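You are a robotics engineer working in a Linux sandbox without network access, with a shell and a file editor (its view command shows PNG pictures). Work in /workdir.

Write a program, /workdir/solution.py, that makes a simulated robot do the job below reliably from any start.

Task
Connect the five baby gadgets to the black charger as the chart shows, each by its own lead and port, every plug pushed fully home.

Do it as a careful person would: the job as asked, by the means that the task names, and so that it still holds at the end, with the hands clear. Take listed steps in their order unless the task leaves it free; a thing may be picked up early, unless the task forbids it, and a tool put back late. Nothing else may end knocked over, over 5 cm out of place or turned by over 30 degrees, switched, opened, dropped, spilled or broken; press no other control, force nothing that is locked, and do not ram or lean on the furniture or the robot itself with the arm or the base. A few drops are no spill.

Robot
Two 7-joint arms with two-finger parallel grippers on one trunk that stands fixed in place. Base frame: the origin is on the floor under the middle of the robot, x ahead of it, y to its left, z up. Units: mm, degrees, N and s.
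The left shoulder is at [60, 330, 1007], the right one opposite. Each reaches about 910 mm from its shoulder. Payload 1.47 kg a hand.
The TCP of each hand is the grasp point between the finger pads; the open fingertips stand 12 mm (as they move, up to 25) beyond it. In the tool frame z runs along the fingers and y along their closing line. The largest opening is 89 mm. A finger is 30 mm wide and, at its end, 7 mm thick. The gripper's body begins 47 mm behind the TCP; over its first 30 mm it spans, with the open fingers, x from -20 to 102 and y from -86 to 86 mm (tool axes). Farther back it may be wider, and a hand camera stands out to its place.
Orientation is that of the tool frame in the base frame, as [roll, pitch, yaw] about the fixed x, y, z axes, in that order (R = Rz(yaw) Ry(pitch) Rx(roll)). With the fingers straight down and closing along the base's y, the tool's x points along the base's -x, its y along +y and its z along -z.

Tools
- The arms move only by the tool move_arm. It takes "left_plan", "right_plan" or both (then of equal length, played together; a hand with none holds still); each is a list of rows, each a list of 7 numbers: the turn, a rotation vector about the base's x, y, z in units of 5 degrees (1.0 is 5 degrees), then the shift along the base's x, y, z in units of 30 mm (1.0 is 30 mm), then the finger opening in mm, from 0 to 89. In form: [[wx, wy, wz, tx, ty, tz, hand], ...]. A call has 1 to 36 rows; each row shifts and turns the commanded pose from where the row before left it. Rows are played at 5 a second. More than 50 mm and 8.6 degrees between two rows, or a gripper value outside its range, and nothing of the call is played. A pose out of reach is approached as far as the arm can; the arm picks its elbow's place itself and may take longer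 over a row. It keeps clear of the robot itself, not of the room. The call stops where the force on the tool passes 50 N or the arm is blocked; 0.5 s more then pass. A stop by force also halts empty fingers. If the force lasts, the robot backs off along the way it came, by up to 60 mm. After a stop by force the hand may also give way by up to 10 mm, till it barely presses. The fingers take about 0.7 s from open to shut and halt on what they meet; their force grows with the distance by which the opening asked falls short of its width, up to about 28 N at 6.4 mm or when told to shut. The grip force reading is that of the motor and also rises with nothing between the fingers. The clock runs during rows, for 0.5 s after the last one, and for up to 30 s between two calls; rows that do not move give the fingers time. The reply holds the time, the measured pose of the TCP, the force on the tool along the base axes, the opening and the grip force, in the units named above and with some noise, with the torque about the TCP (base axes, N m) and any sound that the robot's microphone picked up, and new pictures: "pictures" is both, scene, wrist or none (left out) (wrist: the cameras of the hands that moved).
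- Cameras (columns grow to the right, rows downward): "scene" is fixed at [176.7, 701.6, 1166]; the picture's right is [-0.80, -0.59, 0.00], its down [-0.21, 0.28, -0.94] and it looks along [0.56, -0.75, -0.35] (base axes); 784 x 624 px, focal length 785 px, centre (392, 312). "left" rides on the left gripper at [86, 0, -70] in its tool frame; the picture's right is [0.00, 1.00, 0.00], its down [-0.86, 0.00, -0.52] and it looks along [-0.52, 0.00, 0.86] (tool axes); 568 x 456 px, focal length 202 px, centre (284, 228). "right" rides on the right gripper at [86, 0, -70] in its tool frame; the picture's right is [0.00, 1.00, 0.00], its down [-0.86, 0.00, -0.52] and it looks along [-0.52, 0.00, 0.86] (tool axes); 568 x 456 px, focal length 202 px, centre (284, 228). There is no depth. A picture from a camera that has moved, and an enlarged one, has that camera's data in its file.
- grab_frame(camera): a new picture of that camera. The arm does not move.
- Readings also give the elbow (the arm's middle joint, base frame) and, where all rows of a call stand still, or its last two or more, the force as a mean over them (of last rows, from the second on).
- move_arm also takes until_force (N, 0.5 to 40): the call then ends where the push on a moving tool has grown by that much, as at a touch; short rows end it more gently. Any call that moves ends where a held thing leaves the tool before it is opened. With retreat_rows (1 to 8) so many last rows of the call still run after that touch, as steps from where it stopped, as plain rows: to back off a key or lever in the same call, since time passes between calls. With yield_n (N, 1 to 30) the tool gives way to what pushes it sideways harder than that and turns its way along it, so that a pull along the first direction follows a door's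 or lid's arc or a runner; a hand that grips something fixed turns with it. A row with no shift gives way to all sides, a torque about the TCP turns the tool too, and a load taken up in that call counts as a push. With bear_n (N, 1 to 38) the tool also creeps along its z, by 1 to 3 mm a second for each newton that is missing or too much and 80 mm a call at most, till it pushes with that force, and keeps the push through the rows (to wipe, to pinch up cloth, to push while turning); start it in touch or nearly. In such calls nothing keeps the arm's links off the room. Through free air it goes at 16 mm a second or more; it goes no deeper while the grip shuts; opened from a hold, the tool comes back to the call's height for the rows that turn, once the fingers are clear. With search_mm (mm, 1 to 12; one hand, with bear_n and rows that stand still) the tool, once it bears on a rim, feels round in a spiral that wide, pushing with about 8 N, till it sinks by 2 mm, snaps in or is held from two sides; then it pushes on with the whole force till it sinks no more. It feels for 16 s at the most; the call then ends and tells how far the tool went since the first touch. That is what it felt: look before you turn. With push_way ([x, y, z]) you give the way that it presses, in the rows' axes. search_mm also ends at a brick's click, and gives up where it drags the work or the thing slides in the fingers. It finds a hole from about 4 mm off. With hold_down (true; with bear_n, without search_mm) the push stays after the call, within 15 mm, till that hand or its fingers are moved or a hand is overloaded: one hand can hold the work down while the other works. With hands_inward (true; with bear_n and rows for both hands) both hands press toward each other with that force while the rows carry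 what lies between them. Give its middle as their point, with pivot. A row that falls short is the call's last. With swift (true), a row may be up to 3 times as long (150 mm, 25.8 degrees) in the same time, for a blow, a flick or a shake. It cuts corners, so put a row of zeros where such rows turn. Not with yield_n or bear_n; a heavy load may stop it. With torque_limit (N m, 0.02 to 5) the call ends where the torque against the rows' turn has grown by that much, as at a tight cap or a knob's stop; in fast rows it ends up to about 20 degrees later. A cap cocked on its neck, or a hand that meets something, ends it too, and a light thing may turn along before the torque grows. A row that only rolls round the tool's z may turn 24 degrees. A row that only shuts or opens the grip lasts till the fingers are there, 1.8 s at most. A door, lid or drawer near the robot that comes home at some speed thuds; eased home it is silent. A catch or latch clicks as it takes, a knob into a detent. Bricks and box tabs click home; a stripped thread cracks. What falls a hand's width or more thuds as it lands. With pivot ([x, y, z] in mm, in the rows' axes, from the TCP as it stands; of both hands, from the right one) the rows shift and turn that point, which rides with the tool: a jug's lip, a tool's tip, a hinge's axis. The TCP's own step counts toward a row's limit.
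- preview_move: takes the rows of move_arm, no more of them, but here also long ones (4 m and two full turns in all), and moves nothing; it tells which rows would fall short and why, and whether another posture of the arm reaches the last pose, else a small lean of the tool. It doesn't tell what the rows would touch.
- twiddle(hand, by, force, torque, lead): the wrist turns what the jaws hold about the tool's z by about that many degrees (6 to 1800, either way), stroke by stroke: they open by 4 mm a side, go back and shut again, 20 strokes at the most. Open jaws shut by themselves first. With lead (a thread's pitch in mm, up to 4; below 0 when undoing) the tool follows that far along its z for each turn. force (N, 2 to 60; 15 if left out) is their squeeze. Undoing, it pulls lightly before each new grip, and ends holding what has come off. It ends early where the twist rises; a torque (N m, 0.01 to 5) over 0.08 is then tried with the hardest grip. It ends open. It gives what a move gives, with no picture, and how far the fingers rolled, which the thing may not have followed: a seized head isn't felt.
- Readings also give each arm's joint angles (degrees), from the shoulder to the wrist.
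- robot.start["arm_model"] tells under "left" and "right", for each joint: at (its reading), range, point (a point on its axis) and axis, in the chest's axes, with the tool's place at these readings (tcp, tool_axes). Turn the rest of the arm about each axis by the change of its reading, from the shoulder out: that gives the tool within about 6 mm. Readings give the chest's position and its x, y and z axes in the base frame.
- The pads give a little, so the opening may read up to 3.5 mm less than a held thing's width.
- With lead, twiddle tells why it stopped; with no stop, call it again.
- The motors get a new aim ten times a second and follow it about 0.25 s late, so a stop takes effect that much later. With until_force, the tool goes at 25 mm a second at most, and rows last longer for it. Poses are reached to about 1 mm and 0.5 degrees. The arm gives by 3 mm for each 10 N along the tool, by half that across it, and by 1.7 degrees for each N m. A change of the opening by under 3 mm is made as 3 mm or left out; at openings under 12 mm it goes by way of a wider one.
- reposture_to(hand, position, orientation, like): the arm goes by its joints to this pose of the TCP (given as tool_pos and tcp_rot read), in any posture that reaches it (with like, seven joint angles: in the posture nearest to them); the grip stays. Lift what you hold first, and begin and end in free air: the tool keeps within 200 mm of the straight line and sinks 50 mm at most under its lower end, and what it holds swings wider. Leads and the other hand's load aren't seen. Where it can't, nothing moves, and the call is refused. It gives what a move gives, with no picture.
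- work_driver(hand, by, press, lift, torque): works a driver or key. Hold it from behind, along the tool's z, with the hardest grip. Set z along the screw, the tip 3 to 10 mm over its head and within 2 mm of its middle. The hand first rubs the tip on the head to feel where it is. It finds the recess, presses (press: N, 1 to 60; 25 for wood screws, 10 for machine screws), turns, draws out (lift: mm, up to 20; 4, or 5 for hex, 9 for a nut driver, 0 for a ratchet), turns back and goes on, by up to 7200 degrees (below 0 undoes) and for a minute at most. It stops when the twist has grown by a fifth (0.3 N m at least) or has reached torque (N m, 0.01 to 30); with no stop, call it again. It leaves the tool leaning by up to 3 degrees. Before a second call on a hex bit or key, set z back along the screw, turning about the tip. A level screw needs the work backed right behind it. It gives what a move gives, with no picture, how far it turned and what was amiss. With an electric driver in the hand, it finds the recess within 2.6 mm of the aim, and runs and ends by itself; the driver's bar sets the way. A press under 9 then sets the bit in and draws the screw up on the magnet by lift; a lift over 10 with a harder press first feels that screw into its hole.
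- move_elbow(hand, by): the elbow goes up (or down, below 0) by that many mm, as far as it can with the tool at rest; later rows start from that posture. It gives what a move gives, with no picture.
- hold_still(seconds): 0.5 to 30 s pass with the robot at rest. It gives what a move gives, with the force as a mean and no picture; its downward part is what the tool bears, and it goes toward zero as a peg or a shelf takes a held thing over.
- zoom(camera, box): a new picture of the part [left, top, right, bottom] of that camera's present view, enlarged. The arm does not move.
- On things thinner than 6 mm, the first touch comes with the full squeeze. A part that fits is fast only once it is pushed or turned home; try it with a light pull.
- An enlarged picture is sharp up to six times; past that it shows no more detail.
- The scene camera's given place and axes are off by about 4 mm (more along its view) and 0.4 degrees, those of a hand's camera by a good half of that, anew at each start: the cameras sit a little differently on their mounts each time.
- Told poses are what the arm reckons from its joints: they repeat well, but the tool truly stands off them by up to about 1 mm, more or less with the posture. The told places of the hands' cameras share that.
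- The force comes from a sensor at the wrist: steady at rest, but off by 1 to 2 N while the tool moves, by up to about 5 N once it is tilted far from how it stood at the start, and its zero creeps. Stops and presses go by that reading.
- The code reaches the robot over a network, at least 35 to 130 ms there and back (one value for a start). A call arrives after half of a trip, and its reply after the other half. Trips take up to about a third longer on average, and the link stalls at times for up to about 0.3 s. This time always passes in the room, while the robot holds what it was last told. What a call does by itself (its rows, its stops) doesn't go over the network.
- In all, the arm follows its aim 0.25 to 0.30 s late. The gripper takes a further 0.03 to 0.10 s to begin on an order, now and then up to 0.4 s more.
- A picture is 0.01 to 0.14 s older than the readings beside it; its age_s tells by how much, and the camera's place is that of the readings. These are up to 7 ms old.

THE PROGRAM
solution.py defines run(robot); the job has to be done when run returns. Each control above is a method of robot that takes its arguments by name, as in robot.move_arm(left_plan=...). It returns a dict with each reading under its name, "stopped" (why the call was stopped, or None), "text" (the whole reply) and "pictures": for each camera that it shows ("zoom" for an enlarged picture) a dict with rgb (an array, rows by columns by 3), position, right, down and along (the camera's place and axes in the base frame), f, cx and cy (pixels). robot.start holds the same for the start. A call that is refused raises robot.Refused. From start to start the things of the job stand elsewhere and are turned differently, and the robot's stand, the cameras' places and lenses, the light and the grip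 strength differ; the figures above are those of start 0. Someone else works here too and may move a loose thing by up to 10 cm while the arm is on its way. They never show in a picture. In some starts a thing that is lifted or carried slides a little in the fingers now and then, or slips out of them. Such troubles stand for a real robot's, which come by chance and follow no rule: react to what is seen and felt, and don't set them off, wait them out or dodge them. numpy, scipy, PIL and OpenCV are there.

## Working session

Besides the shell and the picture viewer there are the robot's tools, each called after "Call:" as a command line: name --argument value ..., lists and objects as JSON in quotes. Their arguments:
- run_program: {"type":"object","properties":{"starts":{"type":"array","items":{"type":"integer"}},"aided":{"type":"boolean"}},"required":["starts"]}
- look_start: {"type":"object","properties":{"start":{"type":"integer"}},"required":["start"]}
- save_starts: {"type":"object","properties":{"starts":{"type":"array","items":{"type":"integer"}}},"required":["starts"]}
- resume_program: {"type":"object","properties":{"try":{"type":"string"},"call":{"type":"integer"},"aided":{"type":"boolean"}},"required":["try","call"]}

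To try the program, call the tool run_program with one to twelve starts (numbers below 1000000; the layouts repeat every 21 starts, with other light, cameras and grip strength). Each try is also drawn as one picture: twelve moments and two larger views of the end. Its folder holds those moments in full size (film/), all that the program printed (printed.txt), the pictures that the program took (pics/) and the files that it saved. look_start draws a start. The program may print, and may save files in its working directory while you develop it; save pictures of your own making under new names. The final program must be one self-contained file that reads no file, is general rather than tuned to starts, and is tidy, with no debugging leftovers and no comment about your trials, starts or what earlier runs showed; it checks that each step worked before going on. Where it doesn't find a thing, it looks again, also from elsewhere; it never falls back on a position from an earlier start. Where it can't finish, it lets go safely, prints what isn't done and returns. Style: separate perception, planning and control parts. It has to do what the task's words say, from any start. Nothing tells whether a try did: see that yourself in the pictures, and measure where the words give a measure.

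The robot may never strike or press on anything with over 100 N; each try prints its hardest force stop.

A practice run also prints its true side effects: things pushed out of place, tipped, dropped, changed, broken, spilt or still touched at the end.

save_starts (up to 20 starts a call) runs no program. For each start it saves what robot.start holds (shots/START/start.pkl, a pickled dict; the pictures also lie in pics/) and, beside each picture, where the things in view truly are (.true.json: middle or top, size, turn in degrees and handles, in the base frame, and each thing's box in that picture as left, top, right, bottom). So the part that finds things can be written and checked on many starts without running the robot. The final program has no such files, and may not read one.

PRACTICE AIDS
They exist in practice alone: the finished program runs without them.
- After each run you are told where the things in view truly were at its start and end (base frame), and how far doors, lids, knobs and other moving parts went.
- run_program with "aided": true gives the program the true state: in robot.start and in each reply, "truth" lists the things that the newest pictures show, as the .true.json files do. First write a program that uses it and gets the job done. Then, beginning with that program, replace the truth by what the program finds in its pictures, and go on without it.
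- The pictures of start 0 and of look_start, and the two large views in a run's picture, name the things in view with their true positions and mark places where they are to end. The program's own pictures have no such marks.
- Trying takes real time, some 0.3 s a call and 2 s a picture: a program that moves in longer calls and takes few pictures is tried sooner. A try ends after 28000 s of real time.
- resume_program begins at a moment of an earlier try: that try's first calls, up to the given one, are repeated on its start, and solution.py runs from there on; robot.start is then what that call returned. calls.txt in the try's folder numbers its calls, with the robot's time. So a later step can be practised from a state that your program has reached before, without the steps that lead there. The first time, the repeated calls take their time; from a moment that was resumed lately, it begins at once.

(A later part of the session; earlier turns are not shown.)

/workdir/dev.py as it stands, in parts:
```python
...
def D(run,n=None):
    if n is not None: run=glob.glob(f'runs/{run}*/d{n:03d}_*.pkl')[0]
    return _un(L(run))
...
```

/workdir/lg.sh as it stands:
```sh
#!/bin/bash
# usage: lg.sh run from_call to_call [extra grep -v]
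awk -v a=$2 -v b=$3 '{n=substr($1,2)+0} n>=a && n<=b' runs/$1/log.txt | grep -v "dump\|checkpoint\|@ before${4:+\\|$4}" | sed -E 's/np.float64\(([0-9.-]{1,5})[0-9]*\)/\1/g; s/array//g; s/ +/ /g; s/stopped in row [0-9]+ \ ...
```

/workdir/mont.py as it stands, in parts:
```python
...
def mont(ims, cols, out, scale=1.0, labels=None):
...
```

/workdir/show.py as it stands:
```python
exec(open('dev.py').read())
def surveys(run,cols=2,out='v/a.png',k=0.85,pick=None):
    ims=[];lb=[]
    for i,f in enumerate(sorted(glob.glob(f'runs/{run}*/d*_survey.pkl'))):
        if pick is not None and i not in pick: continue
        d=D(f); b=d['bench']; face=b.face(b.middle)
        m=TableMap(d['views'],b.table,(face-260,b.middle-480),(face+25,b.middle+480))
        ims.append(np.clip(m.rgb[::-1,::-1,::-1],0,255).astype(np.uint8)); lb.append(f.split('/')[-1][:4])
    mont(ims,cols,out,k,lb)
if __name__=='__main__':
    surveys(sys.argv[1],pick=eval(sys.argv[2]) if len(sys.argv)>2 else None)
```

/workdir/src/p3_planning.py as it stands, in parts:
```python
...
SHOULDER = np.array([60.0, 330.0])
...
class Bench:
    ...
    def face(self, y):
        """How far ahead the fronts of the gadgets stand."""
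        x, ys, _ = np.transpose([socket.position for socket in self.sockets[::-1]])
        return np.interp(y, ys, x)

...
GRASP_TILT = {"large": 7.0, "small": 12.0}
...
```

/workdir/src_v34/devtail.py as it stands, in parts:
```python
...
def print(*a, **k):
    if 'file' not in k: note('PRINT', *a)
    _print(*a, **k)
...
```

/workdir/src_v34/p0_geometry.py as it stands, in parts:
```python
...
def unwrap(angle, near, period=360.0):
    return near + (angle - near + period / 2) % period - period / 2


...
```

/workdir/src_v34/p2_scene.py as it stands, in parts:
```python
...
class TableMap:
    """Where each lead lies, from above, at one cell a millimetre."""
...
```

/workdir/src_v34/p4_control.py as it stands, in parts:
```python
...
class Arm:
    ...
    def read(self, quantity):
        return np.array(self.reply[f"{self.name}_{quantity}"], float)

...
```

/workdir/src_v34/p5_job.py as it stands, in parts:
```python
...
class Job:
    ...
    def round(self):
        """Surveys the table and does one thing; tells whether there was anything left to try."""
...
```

View /workdir/v/a.png

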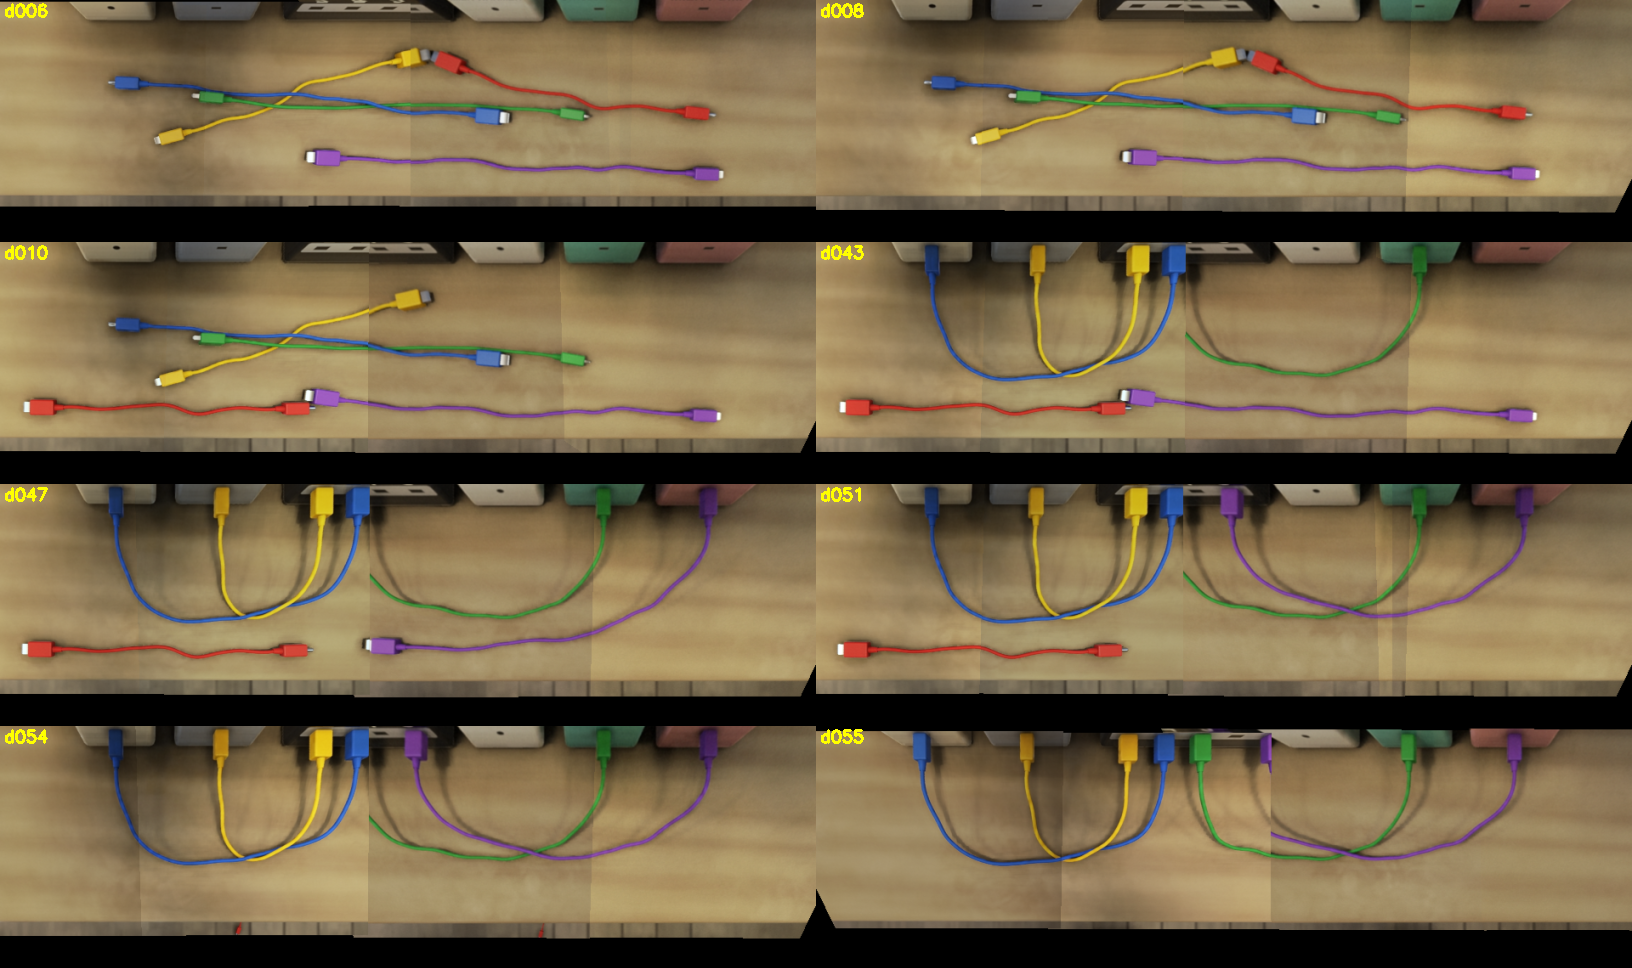

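```bash
cd /workdir && ./lg.sh 029_start233 254 262; ./lg.sh 029_start217 253 261; echo; ./lg.sh 029_start295 325 364 "fits\|touch"; echo;  ./lg.sh 029_start217 469 505 "fits\|touch\|preview"; grep -h "sockets" runs/029_start295/log.txt | cut -c1-400 | rev | cut -c1-100 | rev; python - <<'E'
exec(open('show.py').read().split("if __name__")[0])
import cv2
ims=[];lb=[]
for run in ('029_start295','029_start217'):
    fs=sorted(glob.glob(f'runs/{run}/d*_survey.pkl'))
    for f in fs[5:]:
        d=D(f); b=d['bench']; y=b.sockets[-1].position[1]; face=b.face(y)
        m=TableMap(d['views'],b.table,(face-130,y-90),(face+70,y+130))
        ims.append(np.clip(m.rgb[::-1,::-1,::-1],0,255).astype(np.uint8)); lb.append(run[-3:]+f.split('/')[-1][:4])
mont(ims,7,'v/a.png',1.05,lb)
E
```

```text
[254 345s] survey lg[507, -66, 92]17 sg[508, -494, -91]14 lr[629, -88, 87]18 sr[625, -383, -90]15 lp[531, 63, 92]18 sp[556, -380, -89]13
[254 345s] order [0.5] r:l0.2/s0.7 p:l0.1/s0.1 g:l0.2/s0.9
[254 345s] options Lp0.71
[256 350s] pick large red plug left 0.0 
[257 354s] short left [619.3 -95.5 876.1 87.1 7. -4. ] [-0.9 5.4 59.6 -1.4 -0.4 0. ] None [-0.3 0. 0.6] [37.1 63.8 12.2 24.2 -18.6 93.5 -52.4]
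[257 354s] PRINT red lead: the left hand did not get where it should
[262 358s] survey lg[507, -66, 91]18 sg[508, -490, -91]14 lr[629, -88, 87]20 sr[625, -384, -87]16 lp[531, 62, 94]18 sp[557, -381, -89]14
[262 358s] order [1.1] r:l0.9/s1.4 p:l0.1/s0.0 g:l0.2/s0.8
[262 358s] options Dr0.99 Lp1.40
[253 317s] survey lg[565, 160, 98]18 sg[615, -260, -83]14 lr[689, -44, 88]19 sr[683, -339, -89]15 lp[561, 24, 98]19 sp[627, -413, -83]14
[253 317s] order [0.6] r:l0.2/s0.7 g:l0.7/s0.4 p:l0.0/s0.0
[253 317s] options
[255 323s] pick large red plug left 0.0 
[256 327s] short left [670.1 -52. 877.7 87.6 7. -8. ] [0.8 9.1 61.1 -2.7 -0.4 0.4] None [0. 0.1 0.1] [28. 69.2 46.6 18.6 -53.1 95.4 -54.2]
[256 327s] PRINT red lead: the left hand did not get where it should
[261 330s] survey lg[565, 159, 98]18 sg[615, -260, -83]14 lr[689, -44, 86]19 sr[683, -339, -88]16 lp[562, 24, 99]17 sp[627, -413, -83]14
[261 330s] order [1.3] r:l0.9/s1.4 g:l0.7/s0.4 p:l0.0/s0.0
[261 330s] options Dr1.13

[325 436s] survey lg[566, 150, 88]18 sg[566, -274, -91]14 lr[600, 108, 109]19 lp[578, 103, 90]18 sp[576, -340, -99]13
[325 436s] order [0.7] p:l1.4/s0.3 r:l0.4 g:l0.0/s0.0
[325 436s] options
[326 436s] pick small purple plug right 0.0 
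[336 452s] held 14.1 was [4.6 0. -24.7 0. -12.4 -0. ] is [4.9 -0. -24.4 0. -12.1 -0. ] 1.0
[342 463s] held 14.1 was [4.9 -0. -24.4 0. -12.1 -0. ] is [5. -0. -24.4 0. -12.7 -0. ] 1.0
[342 463s] socket 1 [-0. 0.3 -0.4] 0.93
[344 465s] aim 8.52 [-0.1 0.1 -0.6 0.1 0. 0.1]
[348 468s] adv 1.5 5.8/-0/0,0 7.9/-0/0,0 9.5/1/0,-0 10.9/4/-0,2
[350 470s] adv 12 11.3/6/-0,1 12.8/8/-0,2
[352 472s] adv 32.0 14.8/8/-0,2 16.8/11/-0,3*
[354 474s] push True 16.8/14/-1,3* e16.8/0/0,-0 14.1
[362 479s] survey lg[566, 150, 87]18 sg[566, -274, -91]14 lr[600, 108, 107]19 lp[576, 44, 90]18
[362 479s] order [0.7] r:l0.1 g:l0.0/s0.0 p:l0.6
[362 479s] options
[364 483s] pick large red plug left 0.0 

[469 582s] survey lp[580, 8, 36]23 sp[612, -362, -63]15
[469 582s] order [0.] p:l0.3/s0.0
[469 582s] options
[470 582s] pick small purple plug right 0.0 
[480 597s] held 14.0 was [5.3 -0. -23. -0. -13.8 -0. ] is [5.1 -0. -23.2 0. -13.7 -0.2] 0.97
[486 607s] held 14.0 was [5.1 -0. -23.2 0. -13.7 -0. ] is [5.2 0. -23.1 0. -14.1 -0.1] 1.0
[486 607s] socket 1 [-0. 0.3 -0.3] 0.94
[488 609s] aim 8.84 [-0.1 -0.4 -0.2 0.3 0.1 0. ]
[490 611s] adv 1.5 6.1/-0/-0,0 7.7/2/-0,1
[491 612s] adv 12 8.9/4/0,2
[494 614s] adv 32.0 10.1/7/-0,3 11.8/8/-0,4 14.0/8/-1,2*
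[496 616s] push True 14.2/11/-0,3* e14.2/3/-1,1 14.0
[504 621s] survey lp[554, -3, 83]18
[504 621s] order [0.] p:l0.0
[504 621s] optionsbash: rev: command not found
bash: rev: command not found
```

View /workdir/v/a.png

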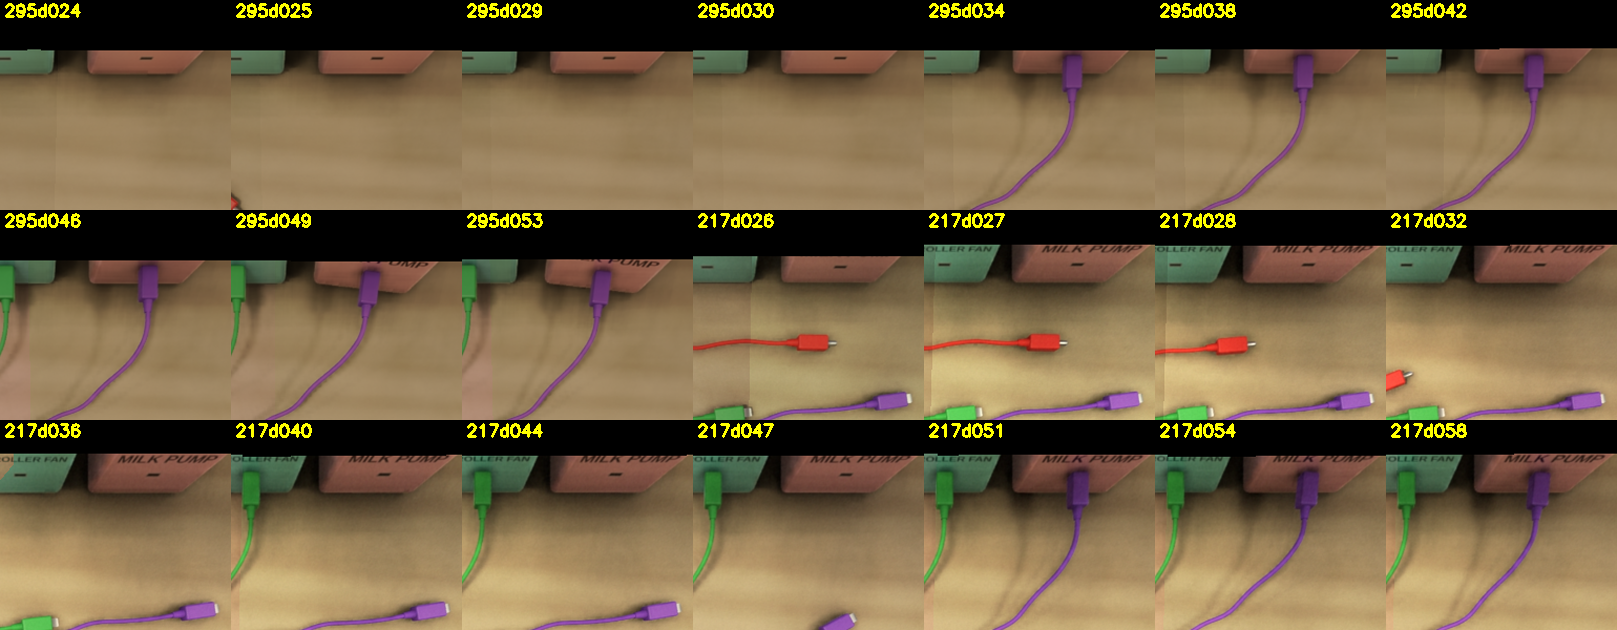

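```bash
cd /workdir && for r in 295 217; do grep -h "sockets\| seat" runs/029_start$r/log.txt | sed -E 's/.*(.{130})$/\1/'; echo; done
```

```text
 40.7, 776.6]) ('p', [719.2, 2.6, 776.4]) ('r', [739.9, -85.4, 776.4]) ('f', [705.8, -199.4, 777.8]) ('f', [715.7, -313.7, 778.5])
[19 20s]   seat [724.7  78.9 776.6] [715.7  77.4 788.5   0.1  24.7  -0.3] [-2.4 -0.2  1.1]
[22 28s]   seat [708.4 247.7 778.2] [715.6 246.2 790.6   0.1  24.8   0.4] [-2.7  1.1  0.8]
[25 35s]   seat [723.6 359.3 777.9] [715.5 359.6 789.7   0.1  24.9  -0.1] [-4.3  1.2  2.1]
[30 43s]   seat [739.9 -85.4 776.4] [715.8 -83.8 789.3   0.   24.9  -0.2] [-2.  -0.9  0.7]
[33 51s]   seat [ 705.8 -199.4  777.8] [ 715.6 -200.3  790.7   -0.    25.1   -0.1] [-2.2 -0.9  0.9]
[36 58s]   seat [ 715.7 -313.7  778.5] [ 715.8 -313.7  789.6   -0.1   24.3    0. ] [-1.1 -0.8  1. ]
35.7, 775.6]) ('p', [741.3, -2.2, 775.6]) ('r', [740.8, -85.6, 776.0]) ('f', [738.6, -198.1, 777.4]) ('f', [739.2, -318.8, 776.9])

.3, 775.7]) ('p', [715.6, -45.3, 776.1]) ('r', [712.8, -143.6, 776.9]) ('f', [738.5, -242.9, 777.1]) ('f', [733.2, -354.8, 777.5])
[19 25s]   seat [719.2  30.6 776.4] [710.5  29.4 788.6  -0.3  24.9  -0.3] [0.  0.6 0.3]
[22 32s]   seat [722.5 191.8 776.9] [715.  191.2 788.9  -0.   24.8   0.4] [-2.9 -0.8  1.2]
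[25 40s]   seat [711.1 323.1 776.7] [715.  323.2 790.1   0.1  24.8   0. ] [-2.6  0.8  1. ]
[30 51s]   seat [ 712.8 -143.6  776.9] [ 715.2 -144.3  789.    -0.    24.8   -0.1] [-3.6  0.4  1.8]
[33 56s]   seat [ 738.5 -242.9  777.1] [ 715.1 -241.6  789.3    0.    24.8    0. ] [-2.2  0.3  3.1]
[36 62s]   seat [ 733.2 -354.8  777.5] [ 715.4 -354.   789.1    0.    24.8   -0.2] [-2.2  0.   2.1]
.4, 776.2]) ('p', [737.0, -49.3, 776.9]) ('r', [739.4, -142.0, 777.1]) ('f', [739.6, -242.8, 776.9]) ('f', [740.5, -356.0, 776.3])
[51 82s]   seat [737.6  26.7 776.3] [715.3  25.  789.9  -0.1  24.6   0.3] [-2.8  0.1  1.5]
.7, 777.3]) ('p', [739.9, -49.8, 777.0]) ('r', [739.7, -141.9, 777.1]) ('f', [740.2, -242.6, 776.9]) ('f', [740.0, -355.8, 777.2])
```

```bash
cd /workdir && cat > x5.py <<'E'
exec(open('dev.py').read())
import re
def ws(side,wrists,yaws,extra=0):
    d=wrists-SHOULDER*[1,side]
    last=side*(yaws-np.degrees(np.arctan2(d[...,1],d[...,0])))-180
    return np.linalg.norm(d,axis=-1)+extra, np.abs(last)
rows=[]
for run in sorted(glob.glob('runs/02[189]*')+glob.glob('runs/018*')):
    try: st=eval(open(run+'/states.txt').readline().split(' ',1)[1])
    except Exception: continue
    sock={(c,z):np.array(st['sockets'][i][0]) for c,_,ends in st['leads'] for z,i,_ in ends}
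    for l in open(run+'/log.txt'):
        if '] survey' in l: S={k:eval(v) for k,v in re.findall(r' (\w\w)(\[[^\]]*\])',l)}
        m=re.search(r'pick (large|small) (\w+) plug (\w+) (\S+) ?(MOVE)?',l)
        if m:
            z,c,arm,turn,mv=m.groups(); x,y,yaw=S[z[0]+c[0]]; s=sock[c,z]; o=sock[c,'small' if z=='large' else 'large']
            yaw=unwrap(yaw,45*np.sign(s[1]-o[1])); lean=245*np.sin(np.radians(GRASP_TILT[z]))+8
            h=np.array([np.cos(np.radians(yaw)),np.sin(np.radians(yaw))]); opts={}
            for side in (1,-1):
                for t in (-360,0,360):
                    a=ws(side,np.array([x,y])-lean*h,yaw+t); b=ws(side,s[:2]+(-14+20-lean,0),t)
                    opts[side,t]=(*a,*b)
            rows.append((run[5:],z[0]+c[0],(x,y,yaw),bool(mv),(1 if arm=='left' else -1,int(float(turn))),opts))
used=np.array([r[5][r[4]] for r in rows if not r[3]])
print(len(used),'direct: pick reach, pick joint, socket reach, socket joint\n',np.percentile(used,[50,90,97,99,100],axis=0))
def score(o): return max((o[0]-660)/25+0*o[1],(o[1]-195)/15,(o[2]-700)/25,(o[3]-195)/15)
for r in rows:
    k=min(r[5],key=lambda k:score(r[5][k])); s=score(r[5][k])
    if r[3] or s>0.45: print('MOVE' if r[3] else 'dir ',r[0],r[1],np.round(r[2]),round(s,2),k,np.round(r[5][k]), '' if r[3] else r[4])
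E
python x5.py
```

```text
514 direct: pick reach, pick joint, socket reach, socket joint
 [[564.31  77.13 633.02 161.23]
 [675.35 123.91 715.84 184.05]
 [725.96 186.75 733.58 199.39]
 [738.99 198.53 741.19 200.74]
 [750.73 202.96 743.24 205.67]]
dir  018_start44 lb [576. -32. -76.] 0.57 (-1, 0) [607.  71. 714. 146.] (-1, 0)
dir  018_start44 lr [626. -90.  87.] 0.88 (-1, -360) [599. 113. 674. 208.] (1, 0)
dir  018_start46 lb [595. -34. -83.] 0.59 (-1, 0) [627.  65. 715. 147.] (-1, 0)
dir  018_start46 lr [645. -42.  86.] 0.86 (-1, -360) [634. 117. 676. 208.] (1, 0)
dir  018_start47 lg [ 566. -112. -110.] 0.51 (1, 360) [659. 108. 648. 203.] (-1, 0)
dir  018_start47 lg [ 572. -115. -112.] 0.51 (1, 360) [667. 106. 648. 203.] (-1, 0)
dir  018_start47 lg [ 574. -116. -112.] 0.51 (1, 360) [669. 106. 648. 203.] (-1, 0)
MOVE 018_start47 sg [540. 259. -37.] 3.13 (1, 0) [434. 212. 778. 138.] 
MOVE 018_start47 sg [536. 256. -30.] 3.13 (1, 0) [427. 204. 778. 138.] 
MOVE 018_start47 sg [633. 123. -95.] 3.13 (1, 360) [597.  99. 778. 222.] 
MOVE 018_start49 lb [639. -22. -82.] 0.48 (1, 360) [654. 127. 700. 202.] 
dir  018_start49 lr [687. -45.  86.] 0.97 (-1, -360) [672. 116. 724. 206.] (1, 0)
dir  018_start49 lg [574. 102.  92.] 0.64 (1, 0) [580.  61. 716. 155.] (1, 0)
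MOVE 018_start49 lp [562.  26.  98.] 0.56 (-1, -360) [599. 114. 707. 203.] 
dir  018_start50 lb [588. -46. -78.] 0.57 (-1, 0) [611.  70. 714. 146.] (-1, 0)
dir  018_start50 lr [624. -65.  85.] 0.88 (-1, -360) [605. 117. 675. 208.] (1, 0)
dir  018_start52 lb [588. -50. -84.] 0.58 (1, 360) [626. 129. 651. 204.] (-1, 0)
dir  018_start52 lr [640. -67.  83.] 0.89 (-1, -360) [618. 118. 678. 208.] (1, 0)
dir  018_start52 lr [ 636. -110.   72.] 0.89 (-1, -360) [594. 126. 678. 208.] (1, 0)
MOVE 018_start52 lr [ 618. -294.   93.] 0.89 (-1, -360) [560.  87. 678. 208.] 
dir  018_start55 lb [600. -28. -84.] 0.54 (1, 360) [624. 127. 650. 203.] (-1, 0)
dir  018_start55 lr [640. -78.  82.] 0.92 (-1, -360) [613. 118. 682. 209.] (1, 0)
dir  018_start58 lb [574.  11. -86.] 0.59 (1, 360) [584. 123. 654. 204.] (-1, 0)
MOVE 018_start58 lr [ 584. -299.   74.] 0.88 (-1, -360) [514. 105. 678. 208.] 
dir  018_start59 lr [631. -35.  87.] 1.15 (-1, -360) [624. 117. 710. 212.] (1, 0)
dir  018_start60 lr [637. -72.  77.] 0.89 (-1, -360) [610. 124. 679. 208.] (1, 0)
dir  018_start60 lb [602.  58. -88.] 0.58 (1, 360) [589. 115. 653. 204.] (-1, 0)
MOVE 018_start60 lg [ 583. -443.   72.] 1.07 (-1, -360) [533.  92. 698. 211.] 
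dir  018_start62 lb [596. -27. -85.] 0.57 (1, 360) [621. 126. 651. 204.] (-1, 0)
dir  018_start62 lr [625. -76.  91.] 0.9 (-1, -360) [606. 110. 678. 209.] (1, 0)
dir  021_start63 lr [680. -15.  80.] 1.9 (-1, -360) [673. 124. 748. 210.] (1, 0)
dir  021_start63 lp [557.  52.  89.] 0.94 (1, 0) [588.  59. 724. 153.] (1, 0)
dir  021_start64 lr [613. -53.  93.] 1.46 (1, 0) [696.  50. 710. 156.] (1, 0)
dir  021_start64 lp [573.  47.  88.] 1.0 (-1, -360) [614. 126. 725. 207.] (1, 0)
dir  021_start66 lb [506.  51. -95.] 0.56 (1, 360) [510. 113. 653. 203.] (-1, 0)
MOVE 021_start68 sr [517. 166. -89.] 1.38 (1, 360) [468. 104. 708. 216.] 
dir  021_start71 lr [626. -66.  86.] 0.87 (-1, -360) [607. 116. 678. 208.] (1, 0)
dir  021_start71 lb [561.  26. -92.] 0.6 (1, 360) [568. 116. 654. 204.] (-1, 0)
dir  021_start73 lr [640. -66.  84.] 0.89 (-1, -360) [619. 117. 681. 208.] (1, 0)
dir  021_start73 lb [ 523.  -23. -100.] 0.56 (1, 360) [566. 114. 653. 203.] (-1, 0)
dir  021_start79 lb [576. -34. -80.] 0.59 (1, 360) [605. 133. 653. 204.] (-1, 0)
dir  021_start79 lr [630. -96.  91.] 0.88 (-1, -360) [603. 108. 678. 208.] (1, 0)
dir  021_start81 lr [638. -70.  77.] 0.89 (-1, -360) [612. 124. 680. 208.] (1, 0)
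dir  021_start81 lb [550.  19. -87.] 0.57 (1, 360) [559. 122. 653. 204.] (-1, 0)
dir  021_start82 lb [584. -31. -79.] 0.57 (1, 360) [610. 133. 652. 203.] (-1, 0)
dir  021_start83 lr [626. -77.  91.] 0.89 (-1, -360) [606. 110. 680. 208.] (1, 0)
dir  021_start83 lb [538.   0. -93.] 0.57 (1, 360) [562. 118. 652. 204.] (-1, 0)
MOVE 028_start204 sg [562. 111. -82.] 1.69 (-1, 0) [702.  53. 607. 162.] 
MOVE 028_start217 lb [641. -24. -72.] 0.49 (1, 360) [652. 137. 700. 202.] 
dir  028_start217 lr [689. -43.  86.] 0.88 (-1, -360) [674. 116. 722. 206.] (1, 0)
dir  028_start217 lg [572. 101.  93.] 0.61 (1, 0) [579.  60. 715. 155.] (1, 0)
MOVE 028_start217 lp [561.  24.  98.] 0.56 (-1, -360) [597. 114. 706. 203.] 
MOVE 028_start217 lp [647. -41.  66.] 0.56 (-1, -360) [626. 138. 706. 203.] 
dir  028_start217 lp [665. -44.  47.] 0.53 (-1, 0) [634. 203. 706. 157.] (-1, 0)
MOVE 028_start217 lp [590.   0.  69.] 0.56 (-1, -360) [595. 141. 706. 203.] 
dir  028_start218 lr [625. -64.  86.] 0.87 (-1, -360) [607. 116. 676. 208.] (1, 0)
dir  028_start218 lb [560.  28. -88.] 0.6 (1, 360) [564. 120. 654. 204.] (-1, 0)
dir  028_start225 lr [577. -95.  96.] 1.34 (-1, -360) [557. 105. 730. 215.] (1, 0)
MOVE 028_start225 sg [564. 109. -84.] 1.76 (-1, 0) [704.  51. 606. 162.] 
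dir  028_start228 lr [636. -73.  81.] 0.89 (-1, -360) [611. 120. 681. 208.] (1, 0)
dir  028_start228 lb [550.  20. -89.] 0.56 (1, 360) [560. 120. 654. 203.] (-1, 0)
dir  028_start250 lb [583. -29. -73.] 0.57 (1, 360) [605. 139. 650. 204.] (-1, 0)
dir  028_start262 lr [640. -63.  85.] 0.9 (-1, -360) [621. 117. 678. 209.] (1, 0)
dir  028_start262 lr [615. -21.  86.] 0.62 (1, 0) [675.  59. 684. 151.] (1, 0)
dir  028_start262 lp [ 546. -169.   90.] 0.71 (-1, -360) [501. 104. 661. 206.] (-1, -360)
dir  028_start262 lb [514. -25. -90.] 0.57 (1, 360) [554. 125. 650. 204.] (-1, 0)
dir  028_start265 lb [609. -23. -89.] 0.55 (1, 360) [632. 121. 648. 203.] (-1, 0)
dir  028_start265 lr [637. -78.  82.] 0.93 (-1, -360) [611. 119. 680. 209.] (1, 0)
dir  028_start268 lb [573. -32. -88.] 0.59 (1, 360) [606. 124. 652. 204.] (-1, 0)
dir  028_start268 lr [628. -95.  91.] 0.88 (-1, -360) [602. 108. 677. 208.] (1, 0)
dir  028_start290 lr [629. -32.  84.] 1.16 (-1, -360) [622. 121. 710. 212.] (1, 0)
dir  028_start76 lb [612. -23. -88.] 0.54 (1, 360) [634. 122. 650. 203.] (-1, 0)
dir  028_start76 lr [639. -78.  82.] 0.92 (-1, -360) [613. 119. 682. 209.] (1, 0)
dir  029_start204 lr [579. -95.  97.] 1.34 (-1, -360) [560. 104. 730. 215.] (1, 0)
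MOVE 029_start204 sg [564. 112. -84.] 1.8 (1, 360) [523. 114. 745. 219.] 
MOVE 029_start217 lb [637. -22. -72.] 0.49 (1, 360) [648. 137. 700. 202.] 
dir  029_start217 lr [689. -44.  88.] 0.87 (-1, -360) [675. 114. 722. 206.] (1, 0)
dir  029_start217 lr [676.  -4.  83.] 0.87 (-1, -360) [676. 122. 722. 206.] (1, 0)
dir  029_start217 lg [573. 101.  92.] 0.62 (1, 0) [579.  61. 715. 155.] (1, 0)
MOVE 029_start217 lp [562.  24. 101.] 0.56 (-1, -360) [600. 111. 706. 203.] 
MOVE 029_start217 lp [554.  -3.  83.] 0.56 (-1, -360) [569. 128. 706. 203.] 
dir  029_start222 lb [589. -31. -77.] 0.57 (1, 360) [613. 135. 652. 204.] (-1, 0)
dir  029_start222 lr [643. -84.  81.] 0.89 (-1, -360) [614. 119. 680. 208.] (1, 0)
dir  029_start228 lr [638. -70.  77.] 0.89 (-1, -360) [612. 124. 681. 208.] (1, 0)
dir  029_start228 lb [548.  20. -88.] 0.56 (1, 360) [558. 121. 654. 203.] (-1, 0)
dir  029_start233 lb [578. -29. -79.] 0.57 (1, 360) [604. 133. 654. 204.] (-1, 0)
dir  029_start233 lr [629. -88.  87.] 0.88 (-1, -360) [603. 113. 681. 208.] (1, 0)
dir  029_start233 lr [620. -47.  84.] 0.88 (-1, -360) [608. 120. 681. 208.] (1, 0)
dir  029_start241 lr [638. -66.  85.] 0.9 (-1, -360) [618. 116. 678. 208.] (1, 0)
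dir  029_start241 lr [613. -13.  97.] 0.6 (1, 0) [675.  49. 685. 150.] (1, 0)
dir  029_start241 lb [ 523.  -17. -102.] 0.58 (1, 360) [564. 111. 651. 204.] (-1, 0)
dir  029_start262 lr [640. -64.  85.] 0.9 (-1, -360) [620. 117. 678. 209.] (1, 0)
dir  029_start262 lb [ 514.  -24. -100.] 0.58 (1, 360) [559. 115. 650. 204.] (-1, 0)
dir  029_start271 lb [585. -32. -78.] 0.57 (1, 360) [611. 134. 653. 203.] (-1, 0)
MOVE 029_start281 lr [625. -66.  86.] 0.86 (-1, -360) [606. 116. 679. 208.] 
dir  029_start281 lb [564.  28. -94.] 0.59 (1, 360) [571. 114. 656. 204.] (-1, 0)
dir  029_start291 lr [636. -70.  78.] 0.91 (-1, -360) [610. 123. 678. 209.] (1, 0)
dir  029_start291 lb [547.  20. -88.] 0.57 (1, 360) [557. 121. 649. 204.] (-1, 0)
dir  029_start295 lr [600. 108. 107.] 0.54 (1, 0) [609.  48. 714. 156.] (1, 0)
MOVE 029_start295 lp [576.  44.  88.] 1.1 (-1, -360) [615. 125. 727. 207.] 
dir  029_start295 lp [577.  44.  36.] 1.1 (-1, -360) [600. 180. 727. 207.] (-1, 0)
MOVE 029_start299 sr [519. 171. -89.] 1.38 (1, 360) [469. 103. 711. 216.] 
```

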